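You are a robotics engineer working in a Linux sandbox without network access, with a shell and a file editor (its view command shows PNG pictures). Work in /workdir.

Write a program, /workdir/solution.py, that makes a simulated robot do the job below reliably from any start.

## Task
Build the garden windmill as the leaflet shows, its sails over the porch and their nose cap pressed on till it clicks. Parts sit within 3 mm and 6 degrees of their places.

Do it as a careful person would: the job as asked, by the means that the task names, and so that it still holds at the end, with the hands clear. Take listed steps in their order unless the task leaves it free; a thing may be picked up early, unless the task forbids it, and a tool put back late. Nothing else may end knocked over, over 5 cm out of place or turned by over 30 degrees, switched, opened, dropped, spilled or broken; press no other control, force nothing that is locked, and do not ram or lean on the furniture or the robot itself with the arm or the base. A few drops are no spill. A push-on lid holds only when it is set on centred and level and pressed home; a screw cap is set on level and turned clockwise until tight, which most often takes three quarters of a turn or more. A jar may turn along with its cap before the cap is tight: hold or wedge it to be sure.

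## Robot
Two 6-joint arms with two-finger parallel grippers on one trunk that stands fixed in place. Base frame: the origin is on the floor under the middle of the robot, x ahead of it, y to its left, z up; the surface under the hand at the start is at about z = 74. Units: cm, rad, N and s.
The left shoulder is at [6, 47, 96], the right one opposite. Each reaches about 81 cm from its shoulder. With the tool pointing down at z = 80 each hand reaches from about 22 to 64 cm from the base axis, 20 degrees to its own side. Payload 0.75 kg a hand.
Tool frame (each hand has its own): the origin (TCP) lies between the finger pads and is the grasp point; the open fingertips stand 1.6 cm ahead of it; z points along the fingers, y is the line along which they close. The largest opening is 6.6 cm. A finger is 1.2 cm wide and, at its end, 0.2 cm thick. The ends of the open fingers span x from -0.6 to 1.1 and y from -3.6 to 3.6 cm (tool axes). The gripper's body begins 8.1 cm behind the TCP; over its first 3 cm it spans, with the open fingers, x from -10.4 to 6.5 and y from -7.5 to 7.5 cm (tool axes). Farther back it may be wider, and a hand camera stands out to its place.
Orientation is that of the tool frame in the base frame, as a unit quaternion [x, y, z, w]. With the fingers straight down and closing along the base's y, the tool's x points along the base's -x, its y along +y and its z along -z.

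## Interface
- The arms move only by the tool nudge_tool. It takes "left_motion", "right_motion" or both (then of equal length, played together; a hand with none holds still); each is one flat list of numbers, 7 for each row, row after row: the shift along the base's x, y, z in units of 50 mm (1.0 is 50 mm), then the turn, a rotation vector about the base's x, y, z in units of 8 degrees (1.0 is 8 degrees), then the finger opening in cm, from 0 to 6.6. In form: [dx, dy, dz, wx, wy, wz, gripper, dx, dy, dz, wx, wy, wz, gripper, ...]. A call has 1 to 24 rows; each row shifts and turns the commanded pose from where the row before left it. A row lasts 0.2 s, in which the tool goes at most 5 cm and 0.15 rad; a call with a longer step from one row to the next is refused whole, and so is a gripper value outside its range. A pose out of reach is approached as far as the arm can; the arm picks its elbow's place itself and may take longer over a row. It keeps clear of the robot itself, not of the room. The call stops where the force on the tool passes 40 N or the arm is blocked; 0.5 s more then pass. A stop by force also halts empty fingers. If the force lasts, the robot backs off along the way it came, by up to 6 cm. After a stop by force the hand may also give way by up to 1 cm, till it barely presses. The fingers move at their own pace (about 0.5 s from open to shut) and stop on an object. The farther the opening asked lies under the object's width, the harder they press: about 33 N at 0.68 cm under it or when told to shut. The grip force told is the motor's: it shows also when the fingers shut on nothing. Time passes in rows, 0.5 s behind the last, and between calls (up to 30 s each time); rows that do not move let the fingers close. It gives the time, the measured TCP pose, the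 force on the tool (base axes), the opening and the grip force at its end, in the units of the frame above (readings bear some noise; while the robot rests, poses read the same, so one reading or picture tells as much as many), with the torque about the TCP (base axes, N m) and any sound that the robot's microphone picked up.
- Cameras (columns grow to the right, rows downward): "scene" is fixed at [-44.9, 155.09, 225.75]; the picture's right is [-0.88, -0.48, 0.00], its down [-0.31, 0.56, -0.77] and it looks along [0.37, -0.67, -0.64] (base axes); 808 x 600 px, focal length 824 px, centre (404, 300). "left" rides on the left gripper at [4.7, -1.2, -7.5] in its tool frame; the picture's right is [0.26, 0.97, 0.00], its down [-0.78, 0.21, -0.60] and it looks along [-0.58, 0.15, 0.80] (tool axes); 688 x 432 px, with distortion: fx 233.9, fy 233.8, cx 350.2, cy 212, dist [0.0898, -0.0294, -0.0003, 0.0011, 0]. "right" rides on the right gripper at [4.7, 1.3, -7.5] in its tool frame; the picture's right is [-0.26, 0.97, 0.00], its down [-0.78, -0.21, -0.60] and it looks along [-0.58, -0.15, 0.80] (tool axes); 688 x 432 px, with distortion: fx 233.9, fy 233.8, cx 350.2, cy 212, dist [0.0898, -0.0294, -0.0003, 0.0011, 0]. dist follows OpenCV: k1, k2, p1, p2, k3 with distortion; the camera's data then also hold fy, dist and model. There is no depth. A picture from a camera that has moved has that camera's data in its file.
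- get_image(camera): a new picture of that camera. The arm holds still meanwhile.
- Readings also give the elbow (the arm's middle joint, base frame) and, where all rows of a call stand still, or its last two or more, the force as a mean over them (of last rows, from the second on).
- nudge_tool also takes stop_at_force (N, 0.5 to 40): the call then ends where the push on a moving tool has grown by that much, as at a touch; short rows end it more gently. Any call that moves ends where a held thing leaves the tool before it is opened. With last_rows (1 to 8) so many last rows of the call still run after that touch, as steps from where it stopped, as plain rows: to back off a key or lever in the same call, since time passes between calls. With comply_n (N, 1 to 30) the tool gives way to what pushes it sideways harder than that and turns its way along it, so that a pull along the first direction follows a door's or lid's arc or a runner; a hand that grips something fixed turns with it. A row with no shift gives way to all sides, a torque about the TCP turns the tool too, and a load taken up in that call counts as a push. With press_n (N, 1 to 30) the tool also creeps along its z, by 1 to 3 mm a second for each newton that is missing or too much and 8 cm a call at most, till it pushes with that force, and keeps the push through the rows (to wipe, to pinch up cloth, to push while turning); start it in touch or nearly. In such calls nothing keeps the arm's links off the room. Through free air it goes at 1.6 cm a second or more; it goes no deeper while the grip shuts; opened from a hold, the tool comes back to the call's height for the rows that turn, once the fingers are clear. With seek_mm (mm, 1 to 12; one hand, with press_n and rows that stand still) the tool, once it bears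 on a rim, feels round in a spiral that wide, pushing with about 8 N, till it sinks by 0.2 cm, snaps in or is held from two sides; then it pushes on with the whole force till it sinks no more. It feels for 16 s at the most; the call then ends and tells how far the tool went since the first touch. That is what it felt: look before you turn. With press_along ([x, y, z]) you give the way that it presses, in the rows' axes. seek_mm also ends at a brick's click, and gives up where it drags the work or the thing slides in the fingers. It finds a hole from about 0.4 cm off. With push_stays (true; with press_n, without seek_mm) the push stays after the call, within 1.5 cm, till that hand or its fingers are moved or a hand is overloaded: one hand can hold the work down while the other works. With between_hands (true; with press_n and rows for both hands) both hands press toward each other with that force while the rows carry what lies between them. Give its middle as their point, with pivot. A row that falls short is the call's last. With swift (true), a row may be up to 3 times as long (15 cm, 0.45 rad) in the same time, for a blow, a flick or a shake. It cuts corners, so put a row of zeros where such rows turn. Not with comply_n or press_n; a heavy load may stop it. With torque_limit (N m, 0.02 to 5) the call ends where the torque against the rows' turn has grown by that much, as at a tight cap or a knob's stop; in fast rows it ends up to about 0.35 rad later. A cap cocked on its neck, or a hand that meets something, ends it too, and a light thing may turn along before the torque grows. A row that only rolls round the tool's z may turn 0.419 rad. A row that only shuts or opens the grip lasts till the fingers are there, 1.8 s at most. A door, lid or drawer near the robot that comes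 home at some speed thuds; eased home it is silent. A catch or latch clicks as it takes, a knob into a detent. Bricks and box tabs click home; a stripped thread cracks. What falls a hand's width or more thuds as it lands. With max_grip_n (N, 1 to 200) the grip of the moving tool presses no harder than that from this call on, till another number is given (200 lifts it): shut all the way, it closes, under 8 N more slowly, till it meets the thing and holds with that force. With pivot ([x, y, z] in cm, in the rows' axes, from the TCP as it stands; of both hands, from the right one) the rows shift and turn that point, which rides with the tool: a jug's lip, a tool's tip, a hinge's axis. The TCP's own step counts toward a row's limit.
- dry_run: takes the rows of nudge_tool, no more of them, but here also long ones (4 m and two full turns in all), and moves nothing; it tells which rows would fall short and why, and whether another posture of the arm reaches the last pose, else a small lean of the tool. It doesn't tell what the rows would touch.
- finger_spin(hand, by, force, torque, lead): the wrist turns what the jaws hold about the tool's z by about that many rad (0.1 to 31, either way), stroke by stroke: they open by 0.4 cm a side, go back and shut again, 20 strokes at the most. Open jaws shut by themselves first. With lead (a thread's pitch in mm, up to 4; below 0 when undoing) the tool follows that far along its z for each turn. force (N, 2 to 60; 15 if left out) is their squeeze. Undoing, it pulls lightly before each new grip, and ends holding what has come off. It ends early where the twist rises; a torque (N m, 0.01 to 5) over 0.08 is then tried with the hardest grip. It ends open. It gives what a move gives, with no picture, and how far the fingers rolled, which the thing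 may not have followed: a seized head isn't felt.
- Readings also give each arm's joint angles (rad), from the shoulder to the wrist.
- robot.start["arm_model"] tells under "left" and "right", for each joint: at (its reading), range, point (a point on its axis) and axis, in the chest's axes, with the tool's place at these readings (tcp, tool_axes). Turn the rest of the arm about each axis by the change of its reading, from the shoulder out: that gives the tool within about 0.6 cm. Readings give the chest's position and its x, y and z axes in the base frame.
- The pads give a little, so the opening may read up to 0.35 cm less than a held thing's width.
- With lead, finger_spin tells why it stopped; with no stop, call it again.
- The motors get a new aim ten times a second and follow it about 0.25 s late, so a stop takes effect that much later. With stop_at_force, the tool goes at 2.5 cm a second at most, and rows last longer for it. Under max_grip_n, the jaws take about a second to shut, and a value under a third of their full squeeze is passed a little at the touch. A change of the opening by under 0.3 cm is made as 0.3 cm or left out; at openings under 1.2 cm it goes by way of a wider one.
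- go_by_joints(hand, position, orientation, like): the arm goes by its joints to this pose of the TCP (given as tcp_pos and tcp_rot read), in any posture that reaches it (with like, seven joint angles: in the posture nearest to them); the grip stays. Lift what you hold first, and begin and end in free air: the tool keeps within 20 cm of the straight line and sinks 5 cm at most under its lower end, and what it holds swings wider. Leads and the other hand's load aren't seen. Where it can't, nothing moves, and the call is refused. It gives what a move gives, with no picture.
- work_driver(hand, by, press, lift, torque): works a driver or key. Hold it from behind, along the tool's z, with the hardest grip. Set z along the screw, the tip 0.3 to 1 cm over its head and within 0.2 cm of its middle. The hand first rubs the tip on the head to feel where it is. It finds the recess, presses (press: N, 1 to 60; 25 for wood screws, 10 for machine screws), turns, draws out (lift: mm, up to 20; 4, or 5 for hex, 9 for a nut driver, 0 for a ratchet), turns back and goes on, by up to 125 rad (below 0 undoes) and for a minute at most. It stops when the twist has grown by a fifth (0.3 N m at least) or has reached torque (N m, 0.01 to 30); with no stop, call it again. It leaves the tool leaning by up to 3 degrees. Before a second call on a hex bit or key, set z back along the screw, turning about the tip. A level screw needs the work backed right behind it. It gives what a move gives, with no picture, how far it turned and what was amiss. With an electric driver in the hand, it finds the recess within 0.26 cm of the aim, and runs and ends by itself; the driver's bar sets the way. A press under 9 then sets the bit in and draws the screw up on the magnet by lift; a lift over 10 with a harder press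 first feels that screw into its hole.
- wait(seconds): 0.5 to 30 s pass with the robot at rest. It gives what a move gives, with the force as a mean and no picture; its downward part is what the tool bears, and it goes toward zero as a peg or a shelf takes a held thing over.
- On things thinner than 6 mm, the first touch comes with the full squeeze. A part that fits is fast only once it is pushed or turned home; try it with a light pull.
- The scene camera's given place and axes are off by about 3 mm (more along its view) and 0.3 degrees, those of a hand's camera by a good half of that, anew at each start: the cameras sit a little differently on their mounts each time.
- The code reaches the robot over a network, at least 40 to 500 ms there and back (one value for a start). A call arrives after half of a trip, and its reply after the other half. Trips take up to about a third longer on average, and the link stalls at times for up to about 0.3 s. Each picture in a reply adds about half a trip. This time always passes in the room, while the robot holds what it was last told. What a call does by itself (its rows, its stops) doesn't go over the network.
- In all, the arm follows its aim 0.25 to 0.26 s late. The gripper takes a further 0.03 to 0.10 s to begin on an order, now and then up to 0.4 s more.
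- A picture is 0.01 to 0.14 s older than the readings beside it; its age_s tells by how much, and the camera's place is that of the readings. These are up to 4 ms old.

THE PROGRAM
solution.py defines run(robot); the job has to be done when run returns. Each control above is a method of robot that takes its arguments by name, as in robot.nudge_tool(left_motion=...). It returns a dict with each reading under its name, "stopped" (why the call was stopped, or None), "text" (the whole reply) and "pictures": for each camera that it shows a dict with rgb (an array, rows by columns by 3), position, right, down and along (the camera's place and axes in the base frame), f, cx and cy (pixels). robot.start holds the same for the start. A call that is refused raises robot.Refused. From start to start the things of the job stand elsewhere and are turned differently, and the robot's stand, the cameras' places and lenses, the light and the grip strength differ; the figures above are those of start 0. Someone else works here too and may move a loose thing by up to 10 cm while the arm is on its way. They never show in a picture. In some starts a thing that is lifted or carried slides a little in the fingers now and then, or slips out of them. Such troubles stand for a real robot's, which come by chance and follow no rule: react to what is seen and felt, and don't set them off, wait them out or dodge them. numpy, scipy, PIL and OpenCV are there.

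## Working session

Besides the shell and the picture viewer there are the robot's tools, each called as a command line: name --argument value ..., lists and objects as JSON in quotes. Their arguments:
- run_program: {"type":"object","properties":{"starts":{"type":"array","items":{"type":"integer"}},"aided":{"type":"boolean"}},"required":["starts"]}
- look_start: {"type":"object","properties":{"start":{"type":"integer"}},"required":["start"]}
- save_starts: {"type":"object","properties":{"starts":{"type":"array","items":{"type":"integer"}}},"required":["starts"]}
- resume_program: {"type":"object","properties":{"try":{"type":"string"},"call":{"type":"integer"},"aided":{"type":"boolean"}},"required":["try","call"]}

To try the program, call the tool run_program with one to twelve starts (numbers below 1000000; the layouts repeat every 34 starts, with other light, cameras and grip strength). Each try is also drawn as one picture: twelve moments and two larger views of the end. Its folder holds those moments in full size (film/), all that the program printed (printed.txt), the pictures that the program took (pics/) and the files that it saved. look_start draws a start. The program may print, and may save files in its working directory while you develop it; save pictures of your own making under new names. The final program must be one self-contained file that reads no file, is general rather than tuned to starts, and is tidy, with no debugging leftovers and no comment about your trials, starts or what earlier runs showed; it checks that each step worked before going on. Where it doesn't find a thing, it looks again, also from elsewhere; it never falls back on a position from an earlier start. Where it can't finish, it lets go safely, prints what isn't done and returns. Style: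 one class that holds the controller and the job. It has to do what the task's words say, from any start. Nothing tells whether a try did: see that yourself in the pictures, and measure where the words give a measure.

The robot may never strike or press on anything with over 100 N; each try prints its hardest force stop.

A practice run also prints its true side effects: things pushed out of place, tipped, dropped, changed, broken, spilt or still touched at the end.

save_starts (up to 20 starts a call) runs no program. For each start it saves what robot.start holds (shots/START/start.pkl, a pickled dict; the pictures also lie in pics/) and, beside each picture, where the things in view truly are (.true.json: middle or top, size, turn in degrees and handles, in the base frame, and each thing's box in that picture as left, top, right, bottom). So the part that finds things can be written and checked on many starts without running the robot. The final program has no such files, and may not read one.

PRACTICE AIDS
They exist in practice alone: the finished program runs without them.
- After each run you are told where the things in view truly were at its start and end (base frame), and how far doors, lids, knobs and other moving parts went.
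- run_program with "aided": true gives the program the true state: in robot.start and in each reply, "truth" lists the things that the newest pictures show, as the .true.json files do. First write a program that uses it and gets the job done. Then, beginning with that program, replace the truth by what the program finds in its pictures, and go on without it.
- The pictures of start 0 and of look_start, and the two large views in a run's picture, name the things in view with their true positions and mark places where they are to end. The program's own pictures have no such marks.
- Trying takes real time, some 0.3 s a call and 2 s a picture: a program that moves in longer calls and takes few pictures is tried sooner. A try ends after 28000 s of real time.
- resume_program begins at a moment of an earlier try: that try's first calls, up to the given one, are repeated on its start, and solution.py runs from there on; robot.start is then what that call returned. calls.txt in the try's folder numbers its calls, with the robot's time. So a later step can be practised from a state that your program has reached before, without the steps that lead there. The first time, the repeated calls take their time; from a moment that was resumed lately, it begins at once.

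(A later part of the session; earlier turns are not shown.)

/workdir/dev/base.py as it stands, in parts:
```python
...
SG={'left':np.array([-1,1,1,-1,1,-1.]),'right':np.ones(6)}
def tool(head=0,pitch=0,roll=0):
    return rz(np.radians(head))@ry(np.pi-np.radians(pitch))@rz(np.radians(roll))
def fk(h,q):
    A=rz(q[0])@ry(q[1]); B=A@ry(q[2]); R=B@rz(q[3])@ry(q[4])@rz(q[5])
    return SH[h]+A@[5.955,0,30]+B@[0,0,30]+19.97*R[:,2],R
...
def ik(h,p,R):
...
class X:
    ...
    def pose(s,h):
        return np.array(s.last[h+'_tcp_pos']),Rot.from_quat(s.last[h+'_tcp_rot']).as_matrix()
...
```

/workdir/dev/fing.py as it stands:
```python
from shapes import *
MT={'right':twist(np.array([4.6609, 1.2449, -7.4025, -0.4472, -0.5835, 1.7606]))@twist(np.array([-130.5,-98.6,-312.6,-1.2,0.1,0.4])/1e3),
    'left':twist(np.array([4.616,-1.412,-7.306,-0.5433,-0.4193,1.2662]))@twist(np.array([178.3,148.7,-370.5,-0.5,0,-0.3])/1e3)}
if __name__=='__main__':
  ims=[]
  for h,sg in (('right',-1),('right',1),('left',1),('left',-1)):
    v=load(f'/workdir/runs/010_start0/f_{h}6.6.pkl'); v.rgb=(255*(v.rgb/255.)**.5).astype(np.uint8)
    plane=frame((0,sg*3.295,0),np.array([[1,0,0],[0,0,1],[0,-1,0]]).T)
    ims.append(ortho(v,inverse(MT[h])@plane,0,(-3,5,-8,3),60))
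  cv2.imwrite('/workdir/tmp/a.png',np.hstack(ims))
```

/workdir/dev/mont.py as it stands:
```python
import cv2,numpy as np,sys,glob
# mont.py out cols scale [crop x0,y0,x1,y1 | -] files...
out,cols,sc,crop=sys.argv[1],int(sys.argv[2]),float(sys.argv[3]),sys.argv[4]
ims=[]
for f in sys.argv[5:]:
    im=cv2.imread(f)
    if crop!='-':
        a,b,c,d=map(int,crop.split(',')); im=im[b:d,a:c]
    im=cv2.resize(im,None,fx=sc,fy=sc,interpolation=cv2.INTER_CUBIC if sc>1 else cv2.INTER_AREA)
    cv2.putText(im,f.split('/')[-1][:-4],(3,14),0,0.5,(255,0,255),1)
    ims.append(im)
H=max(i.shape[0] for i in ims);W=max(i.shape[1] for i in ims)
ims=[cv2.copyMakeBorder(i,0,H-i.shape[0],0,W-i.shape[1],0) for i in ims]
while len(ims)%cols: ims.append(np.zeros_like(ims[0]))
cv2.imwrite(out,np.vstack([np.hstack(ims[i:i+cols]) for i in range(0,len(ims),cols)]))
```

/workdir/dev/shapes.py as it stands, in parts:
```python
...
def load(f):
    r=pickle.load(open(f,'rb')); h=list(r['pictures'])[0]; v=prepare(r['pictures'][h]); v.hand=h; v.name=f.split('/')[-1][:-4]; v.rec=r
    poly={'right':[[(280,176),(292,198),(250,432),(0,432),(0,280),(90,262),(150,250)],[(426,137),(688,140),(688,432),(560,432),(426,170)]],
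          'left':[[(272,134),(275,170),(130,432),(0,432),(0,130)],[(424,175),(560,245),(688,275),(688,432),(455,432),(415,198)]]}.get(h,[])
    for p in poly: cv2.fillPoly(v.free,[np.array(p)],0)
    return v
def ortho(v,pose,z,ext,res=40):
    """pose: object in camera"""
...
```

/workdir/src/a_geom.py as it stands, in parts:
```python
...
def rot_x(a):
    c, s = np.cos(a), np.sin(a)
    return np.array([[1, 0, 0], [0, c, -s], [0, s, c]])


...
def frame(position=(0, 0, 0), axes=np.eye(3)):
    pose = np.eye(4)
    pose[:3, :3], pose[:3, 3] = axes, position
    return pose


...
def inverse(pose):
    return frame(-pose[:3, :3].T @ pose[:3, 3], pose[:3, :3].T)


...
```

View /workdir/start0/pics/000_scene.png

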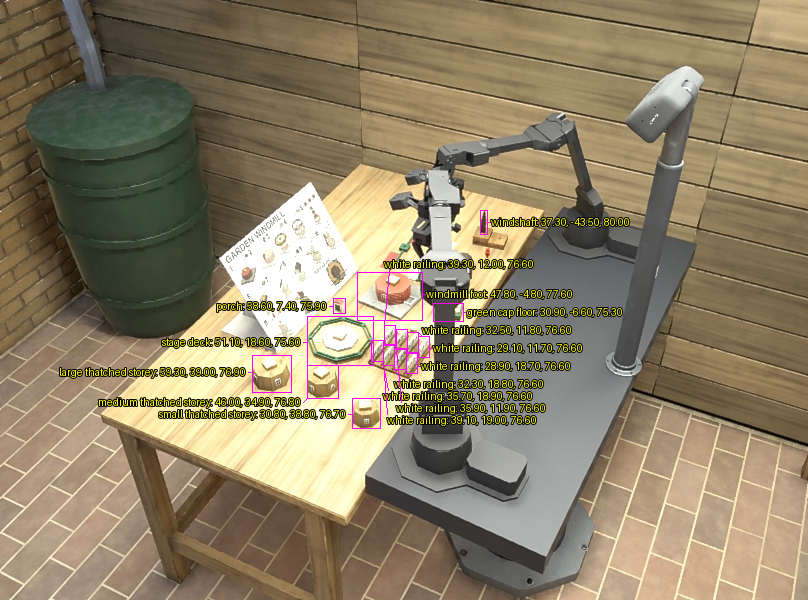

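```bash
cd /workdir && ls runs runs/004_start0 runs/008_start0 runs/011_start0 runs/016_start12 | head -220
```

```text
runs:
003_start0
004_start0
005_start0
006_start0
006_start1
007_start3
008_start0
010_start0
011_start0
012_start0
013_start1
014_start1
015_start0
015_start1
015_start10
015_start11
015_start2
015_start3
015_start4
015_start5
015_start6
015_start7
015_start8
015_start9
016_start12
016_start13
016_start14
016_start15
016_start16
016_start17
016_start18
016_start19
016_start20
016_start21
016_start22
017_start23
017_start24
017_start25
017_start26
017_start27
017_start28
017_start29
017_start30
017_start31
017_start32
017_start33

runs/004_start0:
calls.txt
film.png
leaf0.pkl
leaf0.png
leaf1.pkl
leaf1.png
leaf2.pkl
leaf2.png
leaf3.pkl
leaf3.png
leaf4.pkl
leaf4.png
leaf5.pkl
leaf5.png
leaf6.pkl
leaf6.png
leaf7.pkl
leaf7.png
leaf8.pkl
leaf8.png
leaf9.pkl
leaf9.png
printed.txt
scene.pkl
scene.png
solution.py

runs/008_start0:
calls.txt
deck0.pkl
deck0.png
deck4.pkl
deck4.png
deck5.pkl
deck5.png
deck6.pkl
deck6.png
deck7.pkl
deck7.png
film
film.png
floor0.pkl
floor0.png
floor1.pkl
floor1.png
floor2.pkl
floor2.png
floor3.pkl
floor3.png
floor4.pkl
floor4.png
floor5.pkl
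floor5.png
foot0.pkl
foot0.png
foot1.pkl
foot1.png
foot2.pkl
foot2.png
foot3.pkl
foot3.png
foot4.pkl
foot4.png
foot5.pkl
foot5.png
foot6.pkl
foot6.png
large0.pkl
large0.png
large4.pkl
large4.png
large5.pkl
large5.png
large6.pkl
large6.png
lfoot0.pkl
lfoot0.png
lfoot2.pkl
lfoot2.png
lfoot3.pkl
lfoot3.png
lfoot4.pkl
lfoot4.png
lfoot5.pkl
lfoot5.png
lfoot6.pkl
lfoot6.png
log.pkl
medium0.pkl
medium0.png
medium1.pkl
medium1.png
medium2.pkl
medium2.png
medium3.pkl
medium3.png
medium4.pkl
medium4.png
medium5.pkl
medium5.png
nose0.pkl
nose0.png
nose1.pkl
nose1.png
nose2.pkl
nose2.png
pics
porch0.pkl
porch0.png
porch1.pkl
porch1.png
porch2.pkl
porch2.png
porch3.pkl
porch3.png
porch4.pkl
porch4.png
printed.txt
rack0.pkl
rack0.png
rack1.pkl
rack1.png
rack2.pkl
rack2.png
rack3.pkl
rack3.png
rack4.pkl
rack4.png
rack5.pkl
rack5.png
red0.pkl
red0.png
red4.pkl
red4.png
red5.pkl
red5.png
red6.pkl
red6.png
roof0.pkl
roof0.png
roof1.pkl
roof1.png
roof2.pkl
roof2.png
roof3.pkl
roof3.png
roof4.pkl
roof4.png
roof5.pkl
roof5.png
roof6.pkl
roof6.png
shaft0.pkl
shaft0.png
shaft1.pkl
shaft1.png
shaft2.pkl
shaft2.png
shaft3.pkl
shaft3.png
shaft4.pkl
shaft4.png
shaft5.pkl
shaft5.png
shaft6.pkl
shaft6.png
small0.pkl
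small0.png
small1.pkl
small1.png
small2.pkl
```

```bash
cd /workdir && python dev/mont.py tmp/a.png 3 0.95 - runs/004_start0/leaf[0-8].png && python - <<'E'
import pickle,cv2,numpy as np
ims=[]
for h in ('left','right'):
    for i in range(6):
        r=pickle.load(open(f'runs/016_start14/{h}{i}.pkl','rb')); ims.append(r['pictures'][h]['rgb'][:,:,::-1])
cv2.imwrite('tmp/b.png',cv2.resize(np.vstack([np.hstack(ims[i:i+3]) for i in range(0,12,3)]),None,fx=.95,fy=.95,interpolation=cv2.INTER_AREA))
print(r['truth'])
E
```

```text
[{'name': 'windmill foot', 'centre': [52.0, -3.1, 77.6], 'size': [15.0, 15.0, 7.2], 'yaw': -99.0, 'tilt': 0, 'foot_top_z': [74.0, 81.2]}, {'name': 'porch', 'centre': [51.0, 25.3, 75.9], 'size': [2.6, 1.8, 3.9], 'yaw': -30.0, 'tilt': 0, 'foot_top_z': [74.0, 77.9]}, {'name': 'stage deck', 'centre': [64.7, 13.1, 75.6], 'size': [16.6, 16.6, 3.2], 'yaw': -101.0, 'tilt': 0, 'foot_top_z': [74.0, 77.2]}, {'name': 'white railing', 'centre': [38.5, 20.9, 76.6], 'size': [5.4, 0.5, 3.2], 'yaw': -106.0, 'tilt': 0, 'foot_top_z': [75.0, 78.2]}, {'name': 'white railing', 'centre': [36.6, 14.2, 76.6], 'size': [5.4, 0.5, 3.2], 'yaw': -106.0, 'tilt': 0, 'foot_top_z': [75.0, 78.2]}, {'name': 'white railing', 'centre': [41.8, 20.0, 76.6], 'size': [5.4, 0.5, 3.2], 'yaw': -106.0, 'tilt': 0, 'foot_top_z': [75.0, 78.2]}, {'name': 'white railing', 'centre': [39.8, 13.3, 76.6], 'size': [5.4, 0.5, 3.2], 'yaw': -106.0, 'tilt': 0, 'foot_top_z': [75.0, 78.2]}, {'name': 'white railing', 'centre': [45.1, 19.0, 76.6], 'size': [5.4, 0.5, 3.2], 'yaw': -106.0, 'tilt': 0, 'foot_top_z': [75.0, 78.2]}, {'name': 'white railing', 'centre': [43.1, 12.3, 76.6], 'size': [5.4, 0.5, 3.2], 'yaw': -106.0, 'tilt': 0, 'foot_top_z': [75.0, 78.2]}, {'name': 'white railing', 'centre': [48.3, 18.0, 76.6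], 'size': [5.4, 0.5, 3.2], 'yaw': -106.0, 'tilt': 0, 'foot_top_z': [75.0, 78.2]}, {'name': 'white railing', 'centre': [46.4, 11.3, 76.6], 'size': [5.4, 0.5, 3.2], 'yaw': -106.0, 'tilt': 0, 'foot_top_z': [75.0, 78.2]}, {'name': 'large thatched storey', 'centre': [74.9, 30.9, 76.9], 'size': [9.2, 9.2, 5.8], 'yaw': -105.0, 'tilt': 0, 'foot_top_z': [74.0, 79.8]}, {'name': 'medium thatched storey', 'centre': [59.1, 32.9, 76.8], 'size': [8.0, 8.0, 5.6], 'yaw': -72.0, 'tilt': 0, 'foot_top_z': [74.0, 79.6]}, {'name': 'small thatched storey', 'centre': [49.5, 42.2, 76.7], 'size': [6.8, 6.8, 5.4], 'yaw': -96.0, 'tilt': 0, 'foot_top_z': [74.0, 79.4]}, {'name': 'green cap floor', 'centre': [34.7, -4.1, 75.3], 'size': [5.8, 7.8, 2.6], 'yaw': -73.0, 'tilt': 0, 'foot_top_z': [74.0, 76.6]}, {'name': 'windshaft', 'centre': [34.8, -29.7, 80.0], 'size': [2.0, 1.6, 10.9], 'yaw': -115.0, 'tilt': 0, 'foot_top_z': [74.6, 85.5]}]
```

View /workdir/tmp/a.png

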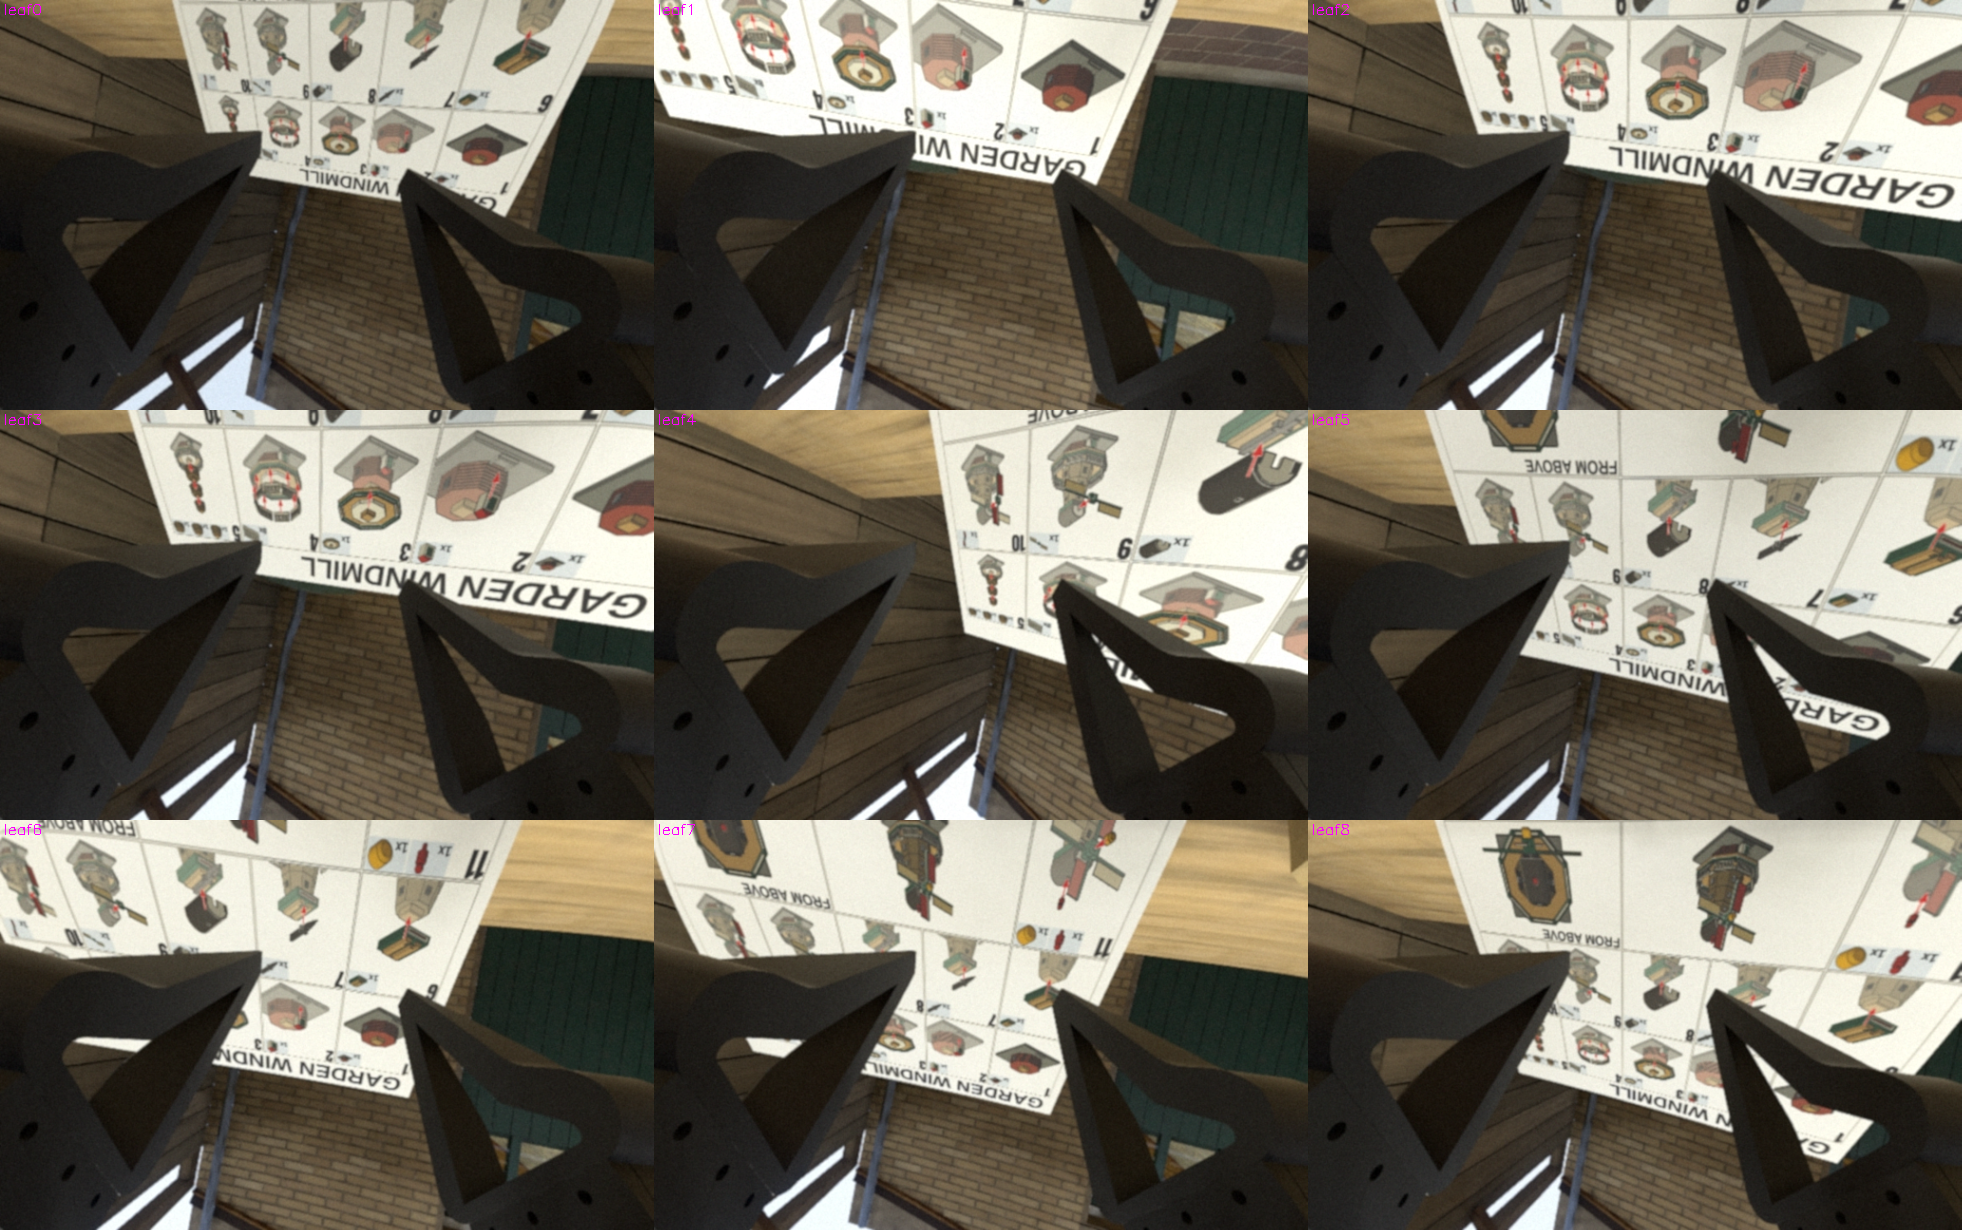

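View /workdir/tmp/b.png

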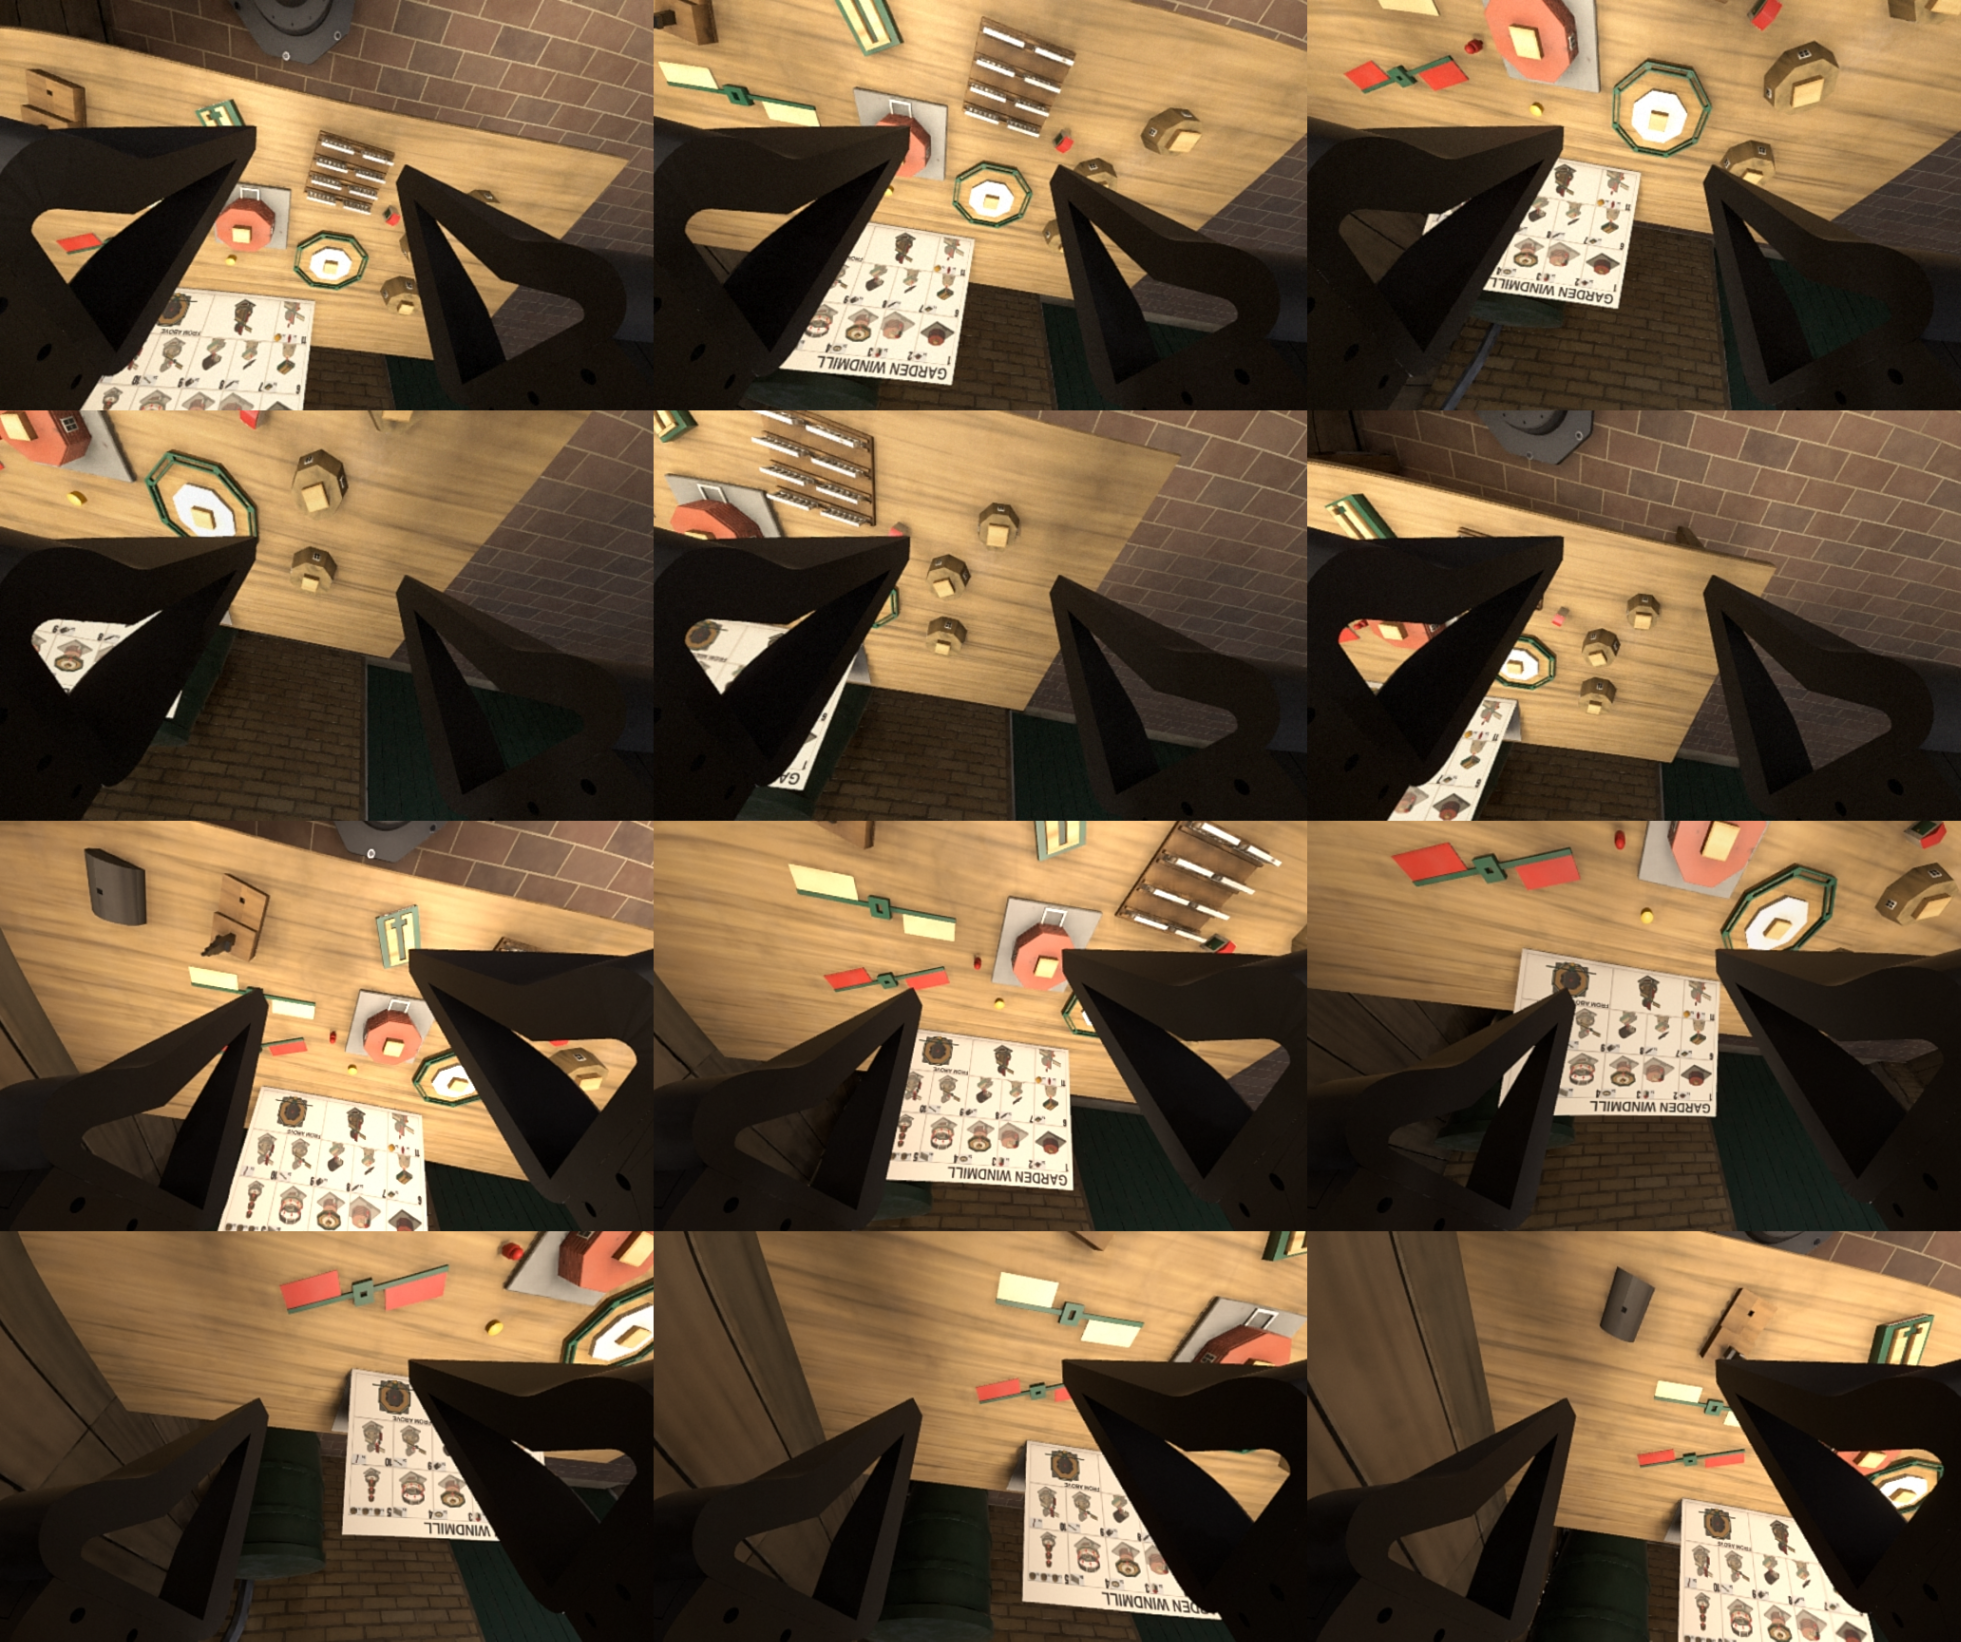

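```bash
cd /workdir && python - <<'E'
import cv2,numpy as np
def c(n,b,s=5):
    im=cv2.imread(f'runs/004_start0/leaf{n}.png')[b[1]:b[3],b[0]:b[2]][::-1,::-1]
    return cv2.resize(im,(int((b[2]-b[0])*700/(b[3]-b[1])),700),interpolation=cv2.INTER_CUBIC)
cv2.imwrite('tmp/a.png',np.hstack([c(4,(310,10,510,160)),c(8,(380,0,688,140))]))
E
```

```text
(no output)
```

View /workdir/tmp/a.png

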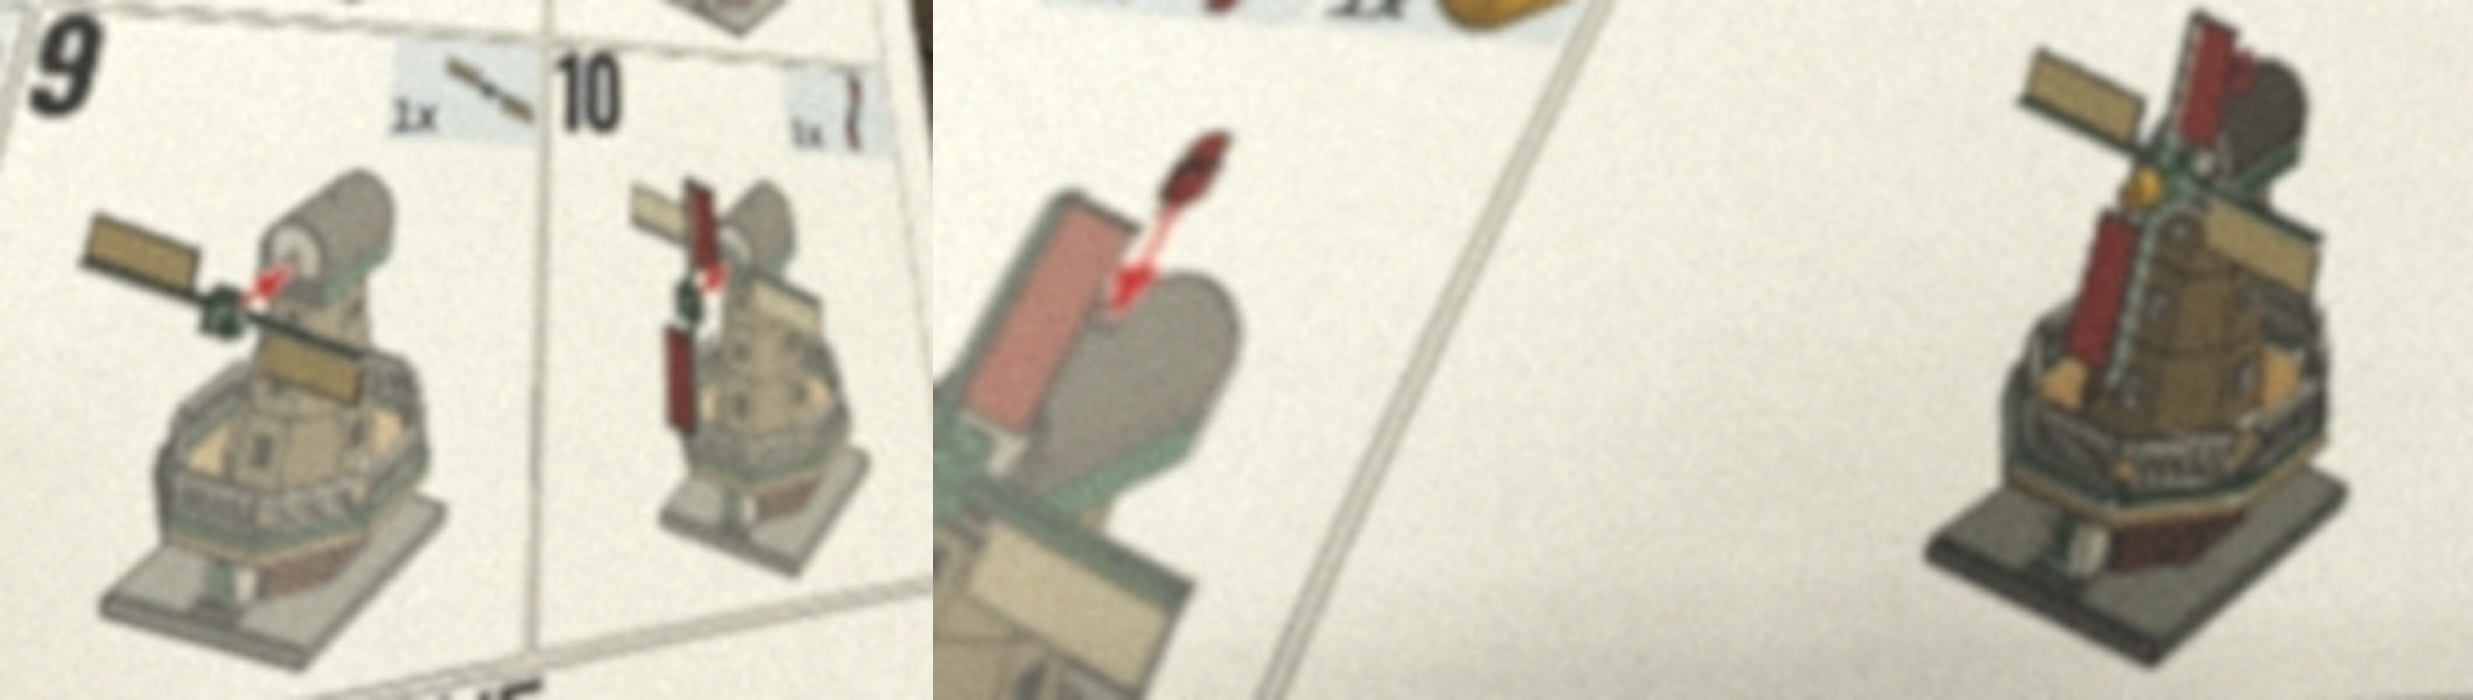

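```bash
cd /workdir && python - <<'E'
import pickle
r=pickle.load(open('runs/016_start14/left2.pkl','rb'))
print({k:v for k,v in r['read'].items() if k not in('truth','text')})
print({k:v for k,v in r['pictures']['left'].items() if k!='rgb'})
print({k:v for k,v in r.items() if k not in('truth','pictures','read')})
s=pickle.load(open('shots/14/start.pkl','rb')); print(s.keys()); print(s['arm_model']['right'])
E
cat > tmp/exp.py <<'E'
import time
def run(robot):
    x=X(robot); h='right'; out=open('log.txt','w')
    def gj(q):
        p,R=fk(h,q); t=time.time(); t0=x.last['time']
        x.last=robot.go_by_joints(hand=h,position=[float(v) for v in p],orientation=[float(v) for v in Rot.from_matrix(R).as_quat()],like=[float(v) for v in np.insert(q*SG[h],2,0)])
        x.c[h]=q.copy()
        print('dq',((x.q(h)-q)*1000).round(0),'dp',((x.pose(h)[0]-p)*10).round(1),'p',x.pose(h)[0],'F',x.last[h+'_wrist_force'],round(time.time()-t,1),round(x.last['time']-t0,1),file=out,flush=True)
    R=tool(45,15)
    for z in (95,90,88,87,86.5,86,85.8,85.6,85.4,85.2,85.1,85.0,84.9,84.8): gj(ik(h,[45,-8,z],R))
    print('x steps',file=out)
    for i in range(10): gj(ik(h,[45-0.03*(i+1),-8+0.03*(i+1),84.8],R))
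    print('pecks',file=out)
    q=ik(h,[45,-8,85],R)
    for i in range(6):
        gj(q-np.array([10,70,-35,-25,25,22])/1000); gj(q)
E
cat dev/base.py tmp/exp.py > solution.py
```

```text
{'stopped': None, 'time': 8.7, 'left_tcp_pos': [49.42, 14.04, 106.07], 'left_tcp_rot': [0.157, 0.977, -0.031, 0.138], 'left_wrist_force': [-9.1, 7.8, -4.3], 'left_moment': [0.1, 0.19, 0.03], 'left_grip_width': 6.6, 'left_gripper_force': 0.0, 'left_joint angles': [0.679, 0.506, 0.0, 0.867, -0.084, 1.497, 0.356], 'left_elbow': [21.38, 34.6, 119.41], 'right_tcp_pos': [49.97, -13.72, 106.01], 'right_tcp_rot': [-0.154, 0.978, 0.029, 0.14], 'right_wrist_force': [-10.9, -7.9, -5.7], 'right_moment': [-0.03, 0.15, -0.04], 'right_grip_width': 6.6, 'right_gripper_force': 0.1, 'right_joint angles': [0.681, 0.538, 0.0, 0.817, -0.089, 1.515, 0.36], 'right_elbow': [21.91, -34.09, 118.72], "left joints allow a turn about the tool's z of": [3.316, -2.618], "right joints allow a turn about the tool's z of": [2.618, -3.316], 'chest position': [0.0, 0.01, 96.0], 'chest axes': [[1.0, 0.0, 0.0], [0.0, 1.0, 0.0], [0.0, 0.0, 1.0]]}
{'position': array([ 42.88,  14.82, 111.87]), 'right': array([ 0.0709,  0.9936, -0.0881]), 'down': array([0.6177, 0.0257, 0.786 ]), 'along': array([ 0.7833, -0.1101, -0.6119]), 'f': 233.9, 'cx': 350.2, 'cy': 212.0, 'fy': 233.8, 'dist': array([ 0.0898, -0.0294, -0.0003,  0.0011,  0.    ]), 'model': 'radial', 'age_s': 0.042}
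{'stopped': None, 'text': 'taken', 'taken': ''}
dict_keys(['stopped', 'text', 'time', 'left_tcp_pos', 'left_tcp_rot', 'left_wrist_force', 'left_moment', 'left_grip_width', 'left_gripper_force', 'left_joint angles', 'left_elbow', 'right_tcp_pos', 'right_tcp_rot', 'right_wrist_force', 'right_moment', 'right_grip_width', 'right_gripper_force', 'right_joint angles', 'right_elbow', 'chest position', 'chest axes', 'pictures', 'arm_model'])
{'at': [0.75904, 0.34418, 0.0, 1.41494, 0.00087, 1.39975, 0.75625], 'range': [[-3.05433, 3.05433], [-1.81514, 1.22173], [0.0, 0.0], [0.03491, 3.10669], [-3.05433, 3.05433], [-1.8326, 2.19911], [-3.05433, 3.05433]], 'point': [[6.0, -47.0, -4.81], [6.0, -47.0, 0.0], [6.0, -47.0, 0.0], [17.41, -36.17, 26.23], [31.66, -22.65, 22.49], [38.79, -15.89, 20.61], [38.65, -16.01, 10.14]], 'axis': [[0.0, 0.0, 1.0], [-0.6883, 0.7254, 0.0], [0.0, 0.0, 0.0], [-0.6883, 0.7254, 0.0], [0.7126, 0.6761, -0.1872], [-0.6882, 0.7255, 0.0008], [-0.0131, -0.0113, -0.9999]], 'slides': [False, False, False, False, False, False, False], 'tcp': [38.54, -16.11, 0.64], 'tool_axes': [[-0.9999, -0.0019, 0.0123], [-0.002, 0.9999, -0.0112], [-0.0123, -0.0113, -0.9999]]}
```

run_program --starts '[1]'

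```text
start 1: the program ran to its end; ended at 30 s after 36 calls; force stops 0; side effects: none; picture: runs/018_start1/film.png
truly, at the start (base frame, cm): windmill foot middle [55.8, 0.1, 77.6], turned 19.0 degrees; porch middle [30.0, 15.6, 75.9], turned -60.0 degrees; stage deck middle [51.9, 18.2, 75.6], turned -78.0 degrees; white railing middle [27.3, 7.6, 76.6], turned -74.0 degrees; white railing middle [29.2, 0.9, 76.6], turned -74.0 degrees; white railing middle [30.5, 8.5, 76.6], turned -74.0 degrees; white railing middle [32.5, 1.8, 76.6], turned -74.0 degrees; white railing middle [33.8, 9.5, 76.6], turned -74.0 degrees; white railing middle [35.7, 2.8, 76.6], turned -74.0 degrees; white railing middle [37.1, 10.4, 76.6], turned -74.0 degrees; white railing middle [39.0, 3.7, 76.6], turned -74.0 degrees; large thatched storey middle [65.1, 34.3, 76.9], turned -14.0 degrees; medium thatched storey middle [36.1, 39.5, 76.8], turned -1.0 degrees; small thatched storey middle [24.9, 34.8, 76.7], turned 41.0 degrees; green cap floor middle [37.3, -17.3, 75.3], turned 94.0 degrees; windshaft middle [46.5, -43.3, 80.0], turned -86.0 degrees
truly, at the end (base frame, cm): windmill foot middle [55.8, 0.1, 77.6], turned 19.0 degrees; porch middle [30.0, 15.6, 75.9], turned -60.0 degrees; stage deck middle [51.9, 18.2, 75.6], turned -78.0 degrees; white railing middle [27.3, 7.6, 76.6], turned -74.0 degrees; white railing middle [29.2, 0.9, 76.6], turned -74.0 degrees; white railing middle [30.5, 8.5, 76.6], turned -74.0 degrees; white railing middle [32.5, 1.8, 76.6], turned -74.0 degrees; white railing middle [33.8, 9.5, 76.6], turned -74.0 degrees; white railing middle [35.7, 2.8, 76.6], turned -74.0 degrees; white railing middle [37.1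, 10.4, 76.6], turned -74.0 degrees; white railing middle [39.0, 3.7, 76.6], turned -74.0 degrees; large thatched storey middle [65.1, 34.3, 76.9], turned -14.0 degrees; medium thatched storey middle [36.1, 39.5, 76.8], turned -1.0 degrees; small thatched storey middle [24.9, 34.8, 76.7], turned 41.0 degrees; green cap floor middle [37.3, -17.3, 75.3], turned 94.0 degrees; windshaft middle [46.5, -43.3, 80.0], turned -86.0 degrees
```

```bash
cd /workdir && cat $(ls -d runs/* | tail -1)/log.txt
```

```text
dq [ 2.  3. 18.  2.  5.  5.] dp [-4.  -2.9 -8. ] p [44.6  -8.29 94.2 ] F [-8.1, -6.8, -1.2] 0.6 1.4
dq [2. 5. 1. 2. 4. 2.] dp [-1.5 -0.2 -2.8] p [44.85 -8.02 89.72] F [1.2, 1.8, 2.0] 0.4 1.0
dq [2. 4. 2. 2. 3. 2.] dp [-1.5 -0.1 -2.7] p [44.85 -8.01 87.73] F [1.1, 1.0, 3.7] 0.3 0.9
dq [ 2.  4. -1.  3.  4.  2.] dp [-1.3 -0.2 -2.3] p [44.87 -8.02 86.77] F [0.2, 1.7, 3.2] 0.3 0.8
dq [ 2.  6. -1.  3.  5.  2.] dp [-1.2  0.2 -2.8] p [44.88 -7.98 86.22] F [0.9, 1.5, 2.8] 0.3 0.8
dq [ 2.  6. -2.  3.  5.  2.] dp [-1.2  0.4 -2.9] p [44.88 -7.96 85.71] F [0.7, 1.2, 3.7] 0.3 0.8
dq [2. 3. 3. 3. 2. 2.] dp [-1.5 -0.3 -3. ] p [44.85 -8.03 85.5 ] F [1.0, 1.3, 2.9] 0.5 0.8
dq [2. 4. 3. 3. 3. 2.] dp [-1.7  0.  -3.3] p [44.83 -8.   85.27] F [0.7, 2.0, 2.9] 0.3 0.8
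dq [2. 4. 1. 3. 2. 2.] dp [-1.8 -0.4 -3.2] p [44.82 -8.04 85.08] F [1.7, 2.2, 2.9] 0.3 0.7
dq [2. 5. 3. 3. 2. 2.] dp [-2.1 -0.4 -3.5] p [44.79 -8.04 84.85] F [0.6, 0.6, 2.8] 0.3 0.8
dq [2. 4. 2. 3. 5. 2.] dp [-2.1 -0.4 -2.5] p [44.79 -8.04 84.85] F [1.4, 1.7, 3.0] 0.3 0.8
dq [2. 5. 1. 3. 3. 2.] dp [-1.7 -0.5 -3.7] p [44.83 -8.05 84.63] F [1.0, 0.8, 3.2] 0.3 0.8
dq [2. 4. 2. 3. 3. 2.] dp [-2.1 -0.5 -3.5] p [44.79 -8.05 84.55] F [1.9, 1.8, 2.7] 0.3 0.8
dq [2. 5. 2. 3. 5. 2.] dp [-2.3 -0.7 -3.5] p [44.77 -8.07 84.45] F [-0.2, -1.1, 2.0] 0.5 0.7
x steps
dq [1. 5. 2. 3. 5. 1.] dp [-2.  -1.  -3.5] p [44.77 -8.07 84.45] F [-0.8, -0.2, 3.3] 0.3 0.8
dq [-0.  5.  2.  4.  5. -0.] dp [-1.7 -1.3 -3.5] p [44.77 -8.07 84.45] F [-0.3, -0.6, 3.0] 0.3 0.8
dq [-1.  5.  2.  4.  3. -1.] dp [-1.2 -1.4 -3.5] p [44.79 -8.05 84.45] F [0.5, 1.1, 1.7] 0.3 0.8
dq [-2.  5.  2.  4.  3. -2.] dp [-0.9 -1.7 -3.5] p [44.79 -8.05 84.45] F [2.0, 1.3, 2.2] 0.3 0.8
dq [-3.  5.  2.  4.  3. -3.] dp [-0.6 -1.9 -3.5] p [44.79 -8.04 84.45] F [0.4, 1.1, 2.9] 0.3 0.7
dq [-3.  5.  2.  5.  3. -4.] dp [-0.3 -2.2 -3.5] p [44.79 -8.04 84.45] F [1.8, 0.6, 2.7] 0.3 0.8
dq [-4.  4.  2.  5.  3. -5.] dp [ 0.  -2.5 -3.5] p [44.79 -8.04 84.45] F [1.3, 0.4, 3.5] 0.5 0.8
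dq [-3.  4.  2.  5.  3. -5.] dp [-0.5 -2.1 -3.6] p [44.71 -7.97 84.44] F [1.5, 0.9, 2.0] 0.3 0.8
dq [-4.  4.  2.  6.  3. -6.] dp [-0.2 -2.4 -3.6] p [44.71 -7.97 84.44] F [1.5, 1.7, 2.6] 0.3 0.8
dq [-5.  4.  2.  6.  3. -7.] dp [ 0.  -2.5 -3.6] p [44.7  -7.95 84.44] F [1.5, 0.6, 3.0] 0.3 0.7
pecks
dq [ 3. 49. -6. -9.  9. 10.] dp [ -3.6  -2.6 -25.7] p [44.81 -8.33 85.28] F [8.0, 8.5, -1.2] 0.3 0.9
dq [-1.  2. 18.  3. -6. -3.] dp [-3.  -3.9 -7. ] p [44.7  -8.39 84.3 ] F [-7.6, -6.9, 0.7] 0.4 0.8
dq [ 3. 49. -8. -6. 11.  6.] dp [ -3.7  -2.7 -25.7] p [44.8  -8.34 85.28] F [7.2, 7.4, -2.4] 0.3 0.9
dq [-3.  4. 17.  7. -4. -9.] dp [-2.8 -4.  -7.2] p [44.72 -8.4  84.28] F [-6.8, -7.2, 0.3] 0.5 0.9
dq [ 2. 47. -1. -1.  2.  1.] dp [ -4.1  -3.  -26.1] p [44.76 -8.37 85.24] F [7.1, 8.2, -1.9] 0.3 0.8
dq [-3.  4. 15.  5. -2. -9.] dp [-2.6 -4.1 -6.6] p [44.74 -8.41 84.34] F [-7.2, -8.4, -0.4] 0.3 0.9
dq [ 2. 49. -6. -1.  9.  1.] dp [ -3.7  -2.7 -25.9] p [44.8  -8.34 85.26] F [7.8, 8.1, -1.5] 0.4 0.8
dq [-1.  2. 17. -0. -6. -3.] dp [-2.8 -4.  -6.4] p [44.72 -8.4  84.36] F [-6.8, -7.1, -0.3] 0.3 0.9
dq [ 3. 47. -3. -6.  5.  5.] dp [ -4.   -2.5 -25.6] p [44.77 -8.32 85.29] F [8.5, 7.6, -3.1] 0.3 0.8
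dq [-3.  4. 17.  3. -6. -5.] dp [-2.5 -4.  -7.2] p [44.75 -8.4  84.28] F [-7.1, -7.3, 0.1] 0.5 0.9
dq [ 3. 49. -4. -6.  5.  5.] dp [ -3.4  -2.8 -26. ] p [44.83 -8.35 85.25] F [8.3, 8.1, -1.2] 0.3 0.8
dq [-1.  2. 17.  3. -4. -5.] dp [-3.1 -3.9 -6.8] p [44.69 -8.39 84.32] F [-6.7, -8.0, -0.3] 0.4 0.9
```

```bash
cd /workdir
cd dev && cat > ../tmp/p.py <<'E'
import sys; sys.path.insert(0,'/workdir/dev')
from fing import *
ims=[]
for h,sg in (('right',-1),('right',1)):
    v=load(f'/workdir/runs/010_start0/f_{h}6.6.pkl'); v.rgb=(255*(v.rgb/255.)**.5).astype(np.uint8)
    plane=frame((0,sg*3.295,1.4),rot_x(sg*6.3*DEG))@frame((0,0,-1.4),np.array([[1,0,0],[0,0,1],[0,-1,0]]).T)
    ims.append(ortho(v,inverse(MT[h])@plane,0,(-4,5,-8,3),50))
a=np.hstack(ims)
b=[cv2.imread(f'/workdir/runs/011_start0/hand{i}.png') for i in range(4)]
b=np.vstack([np.hstack(b[:2]),np.hstack(b[2:])]); b=(255*(b/255.)**.6).astype(np.uint8)
a=cv2.resize(a,None,fx=b.shape[1]/a.shape[1],fy=b.shape[1]/a.shape[1])
cv2.imwrite('/workdir/tmp/a.png',np.vstack([a,b]))
E
python ../tmp/p.py
```

```text
(no output)
```

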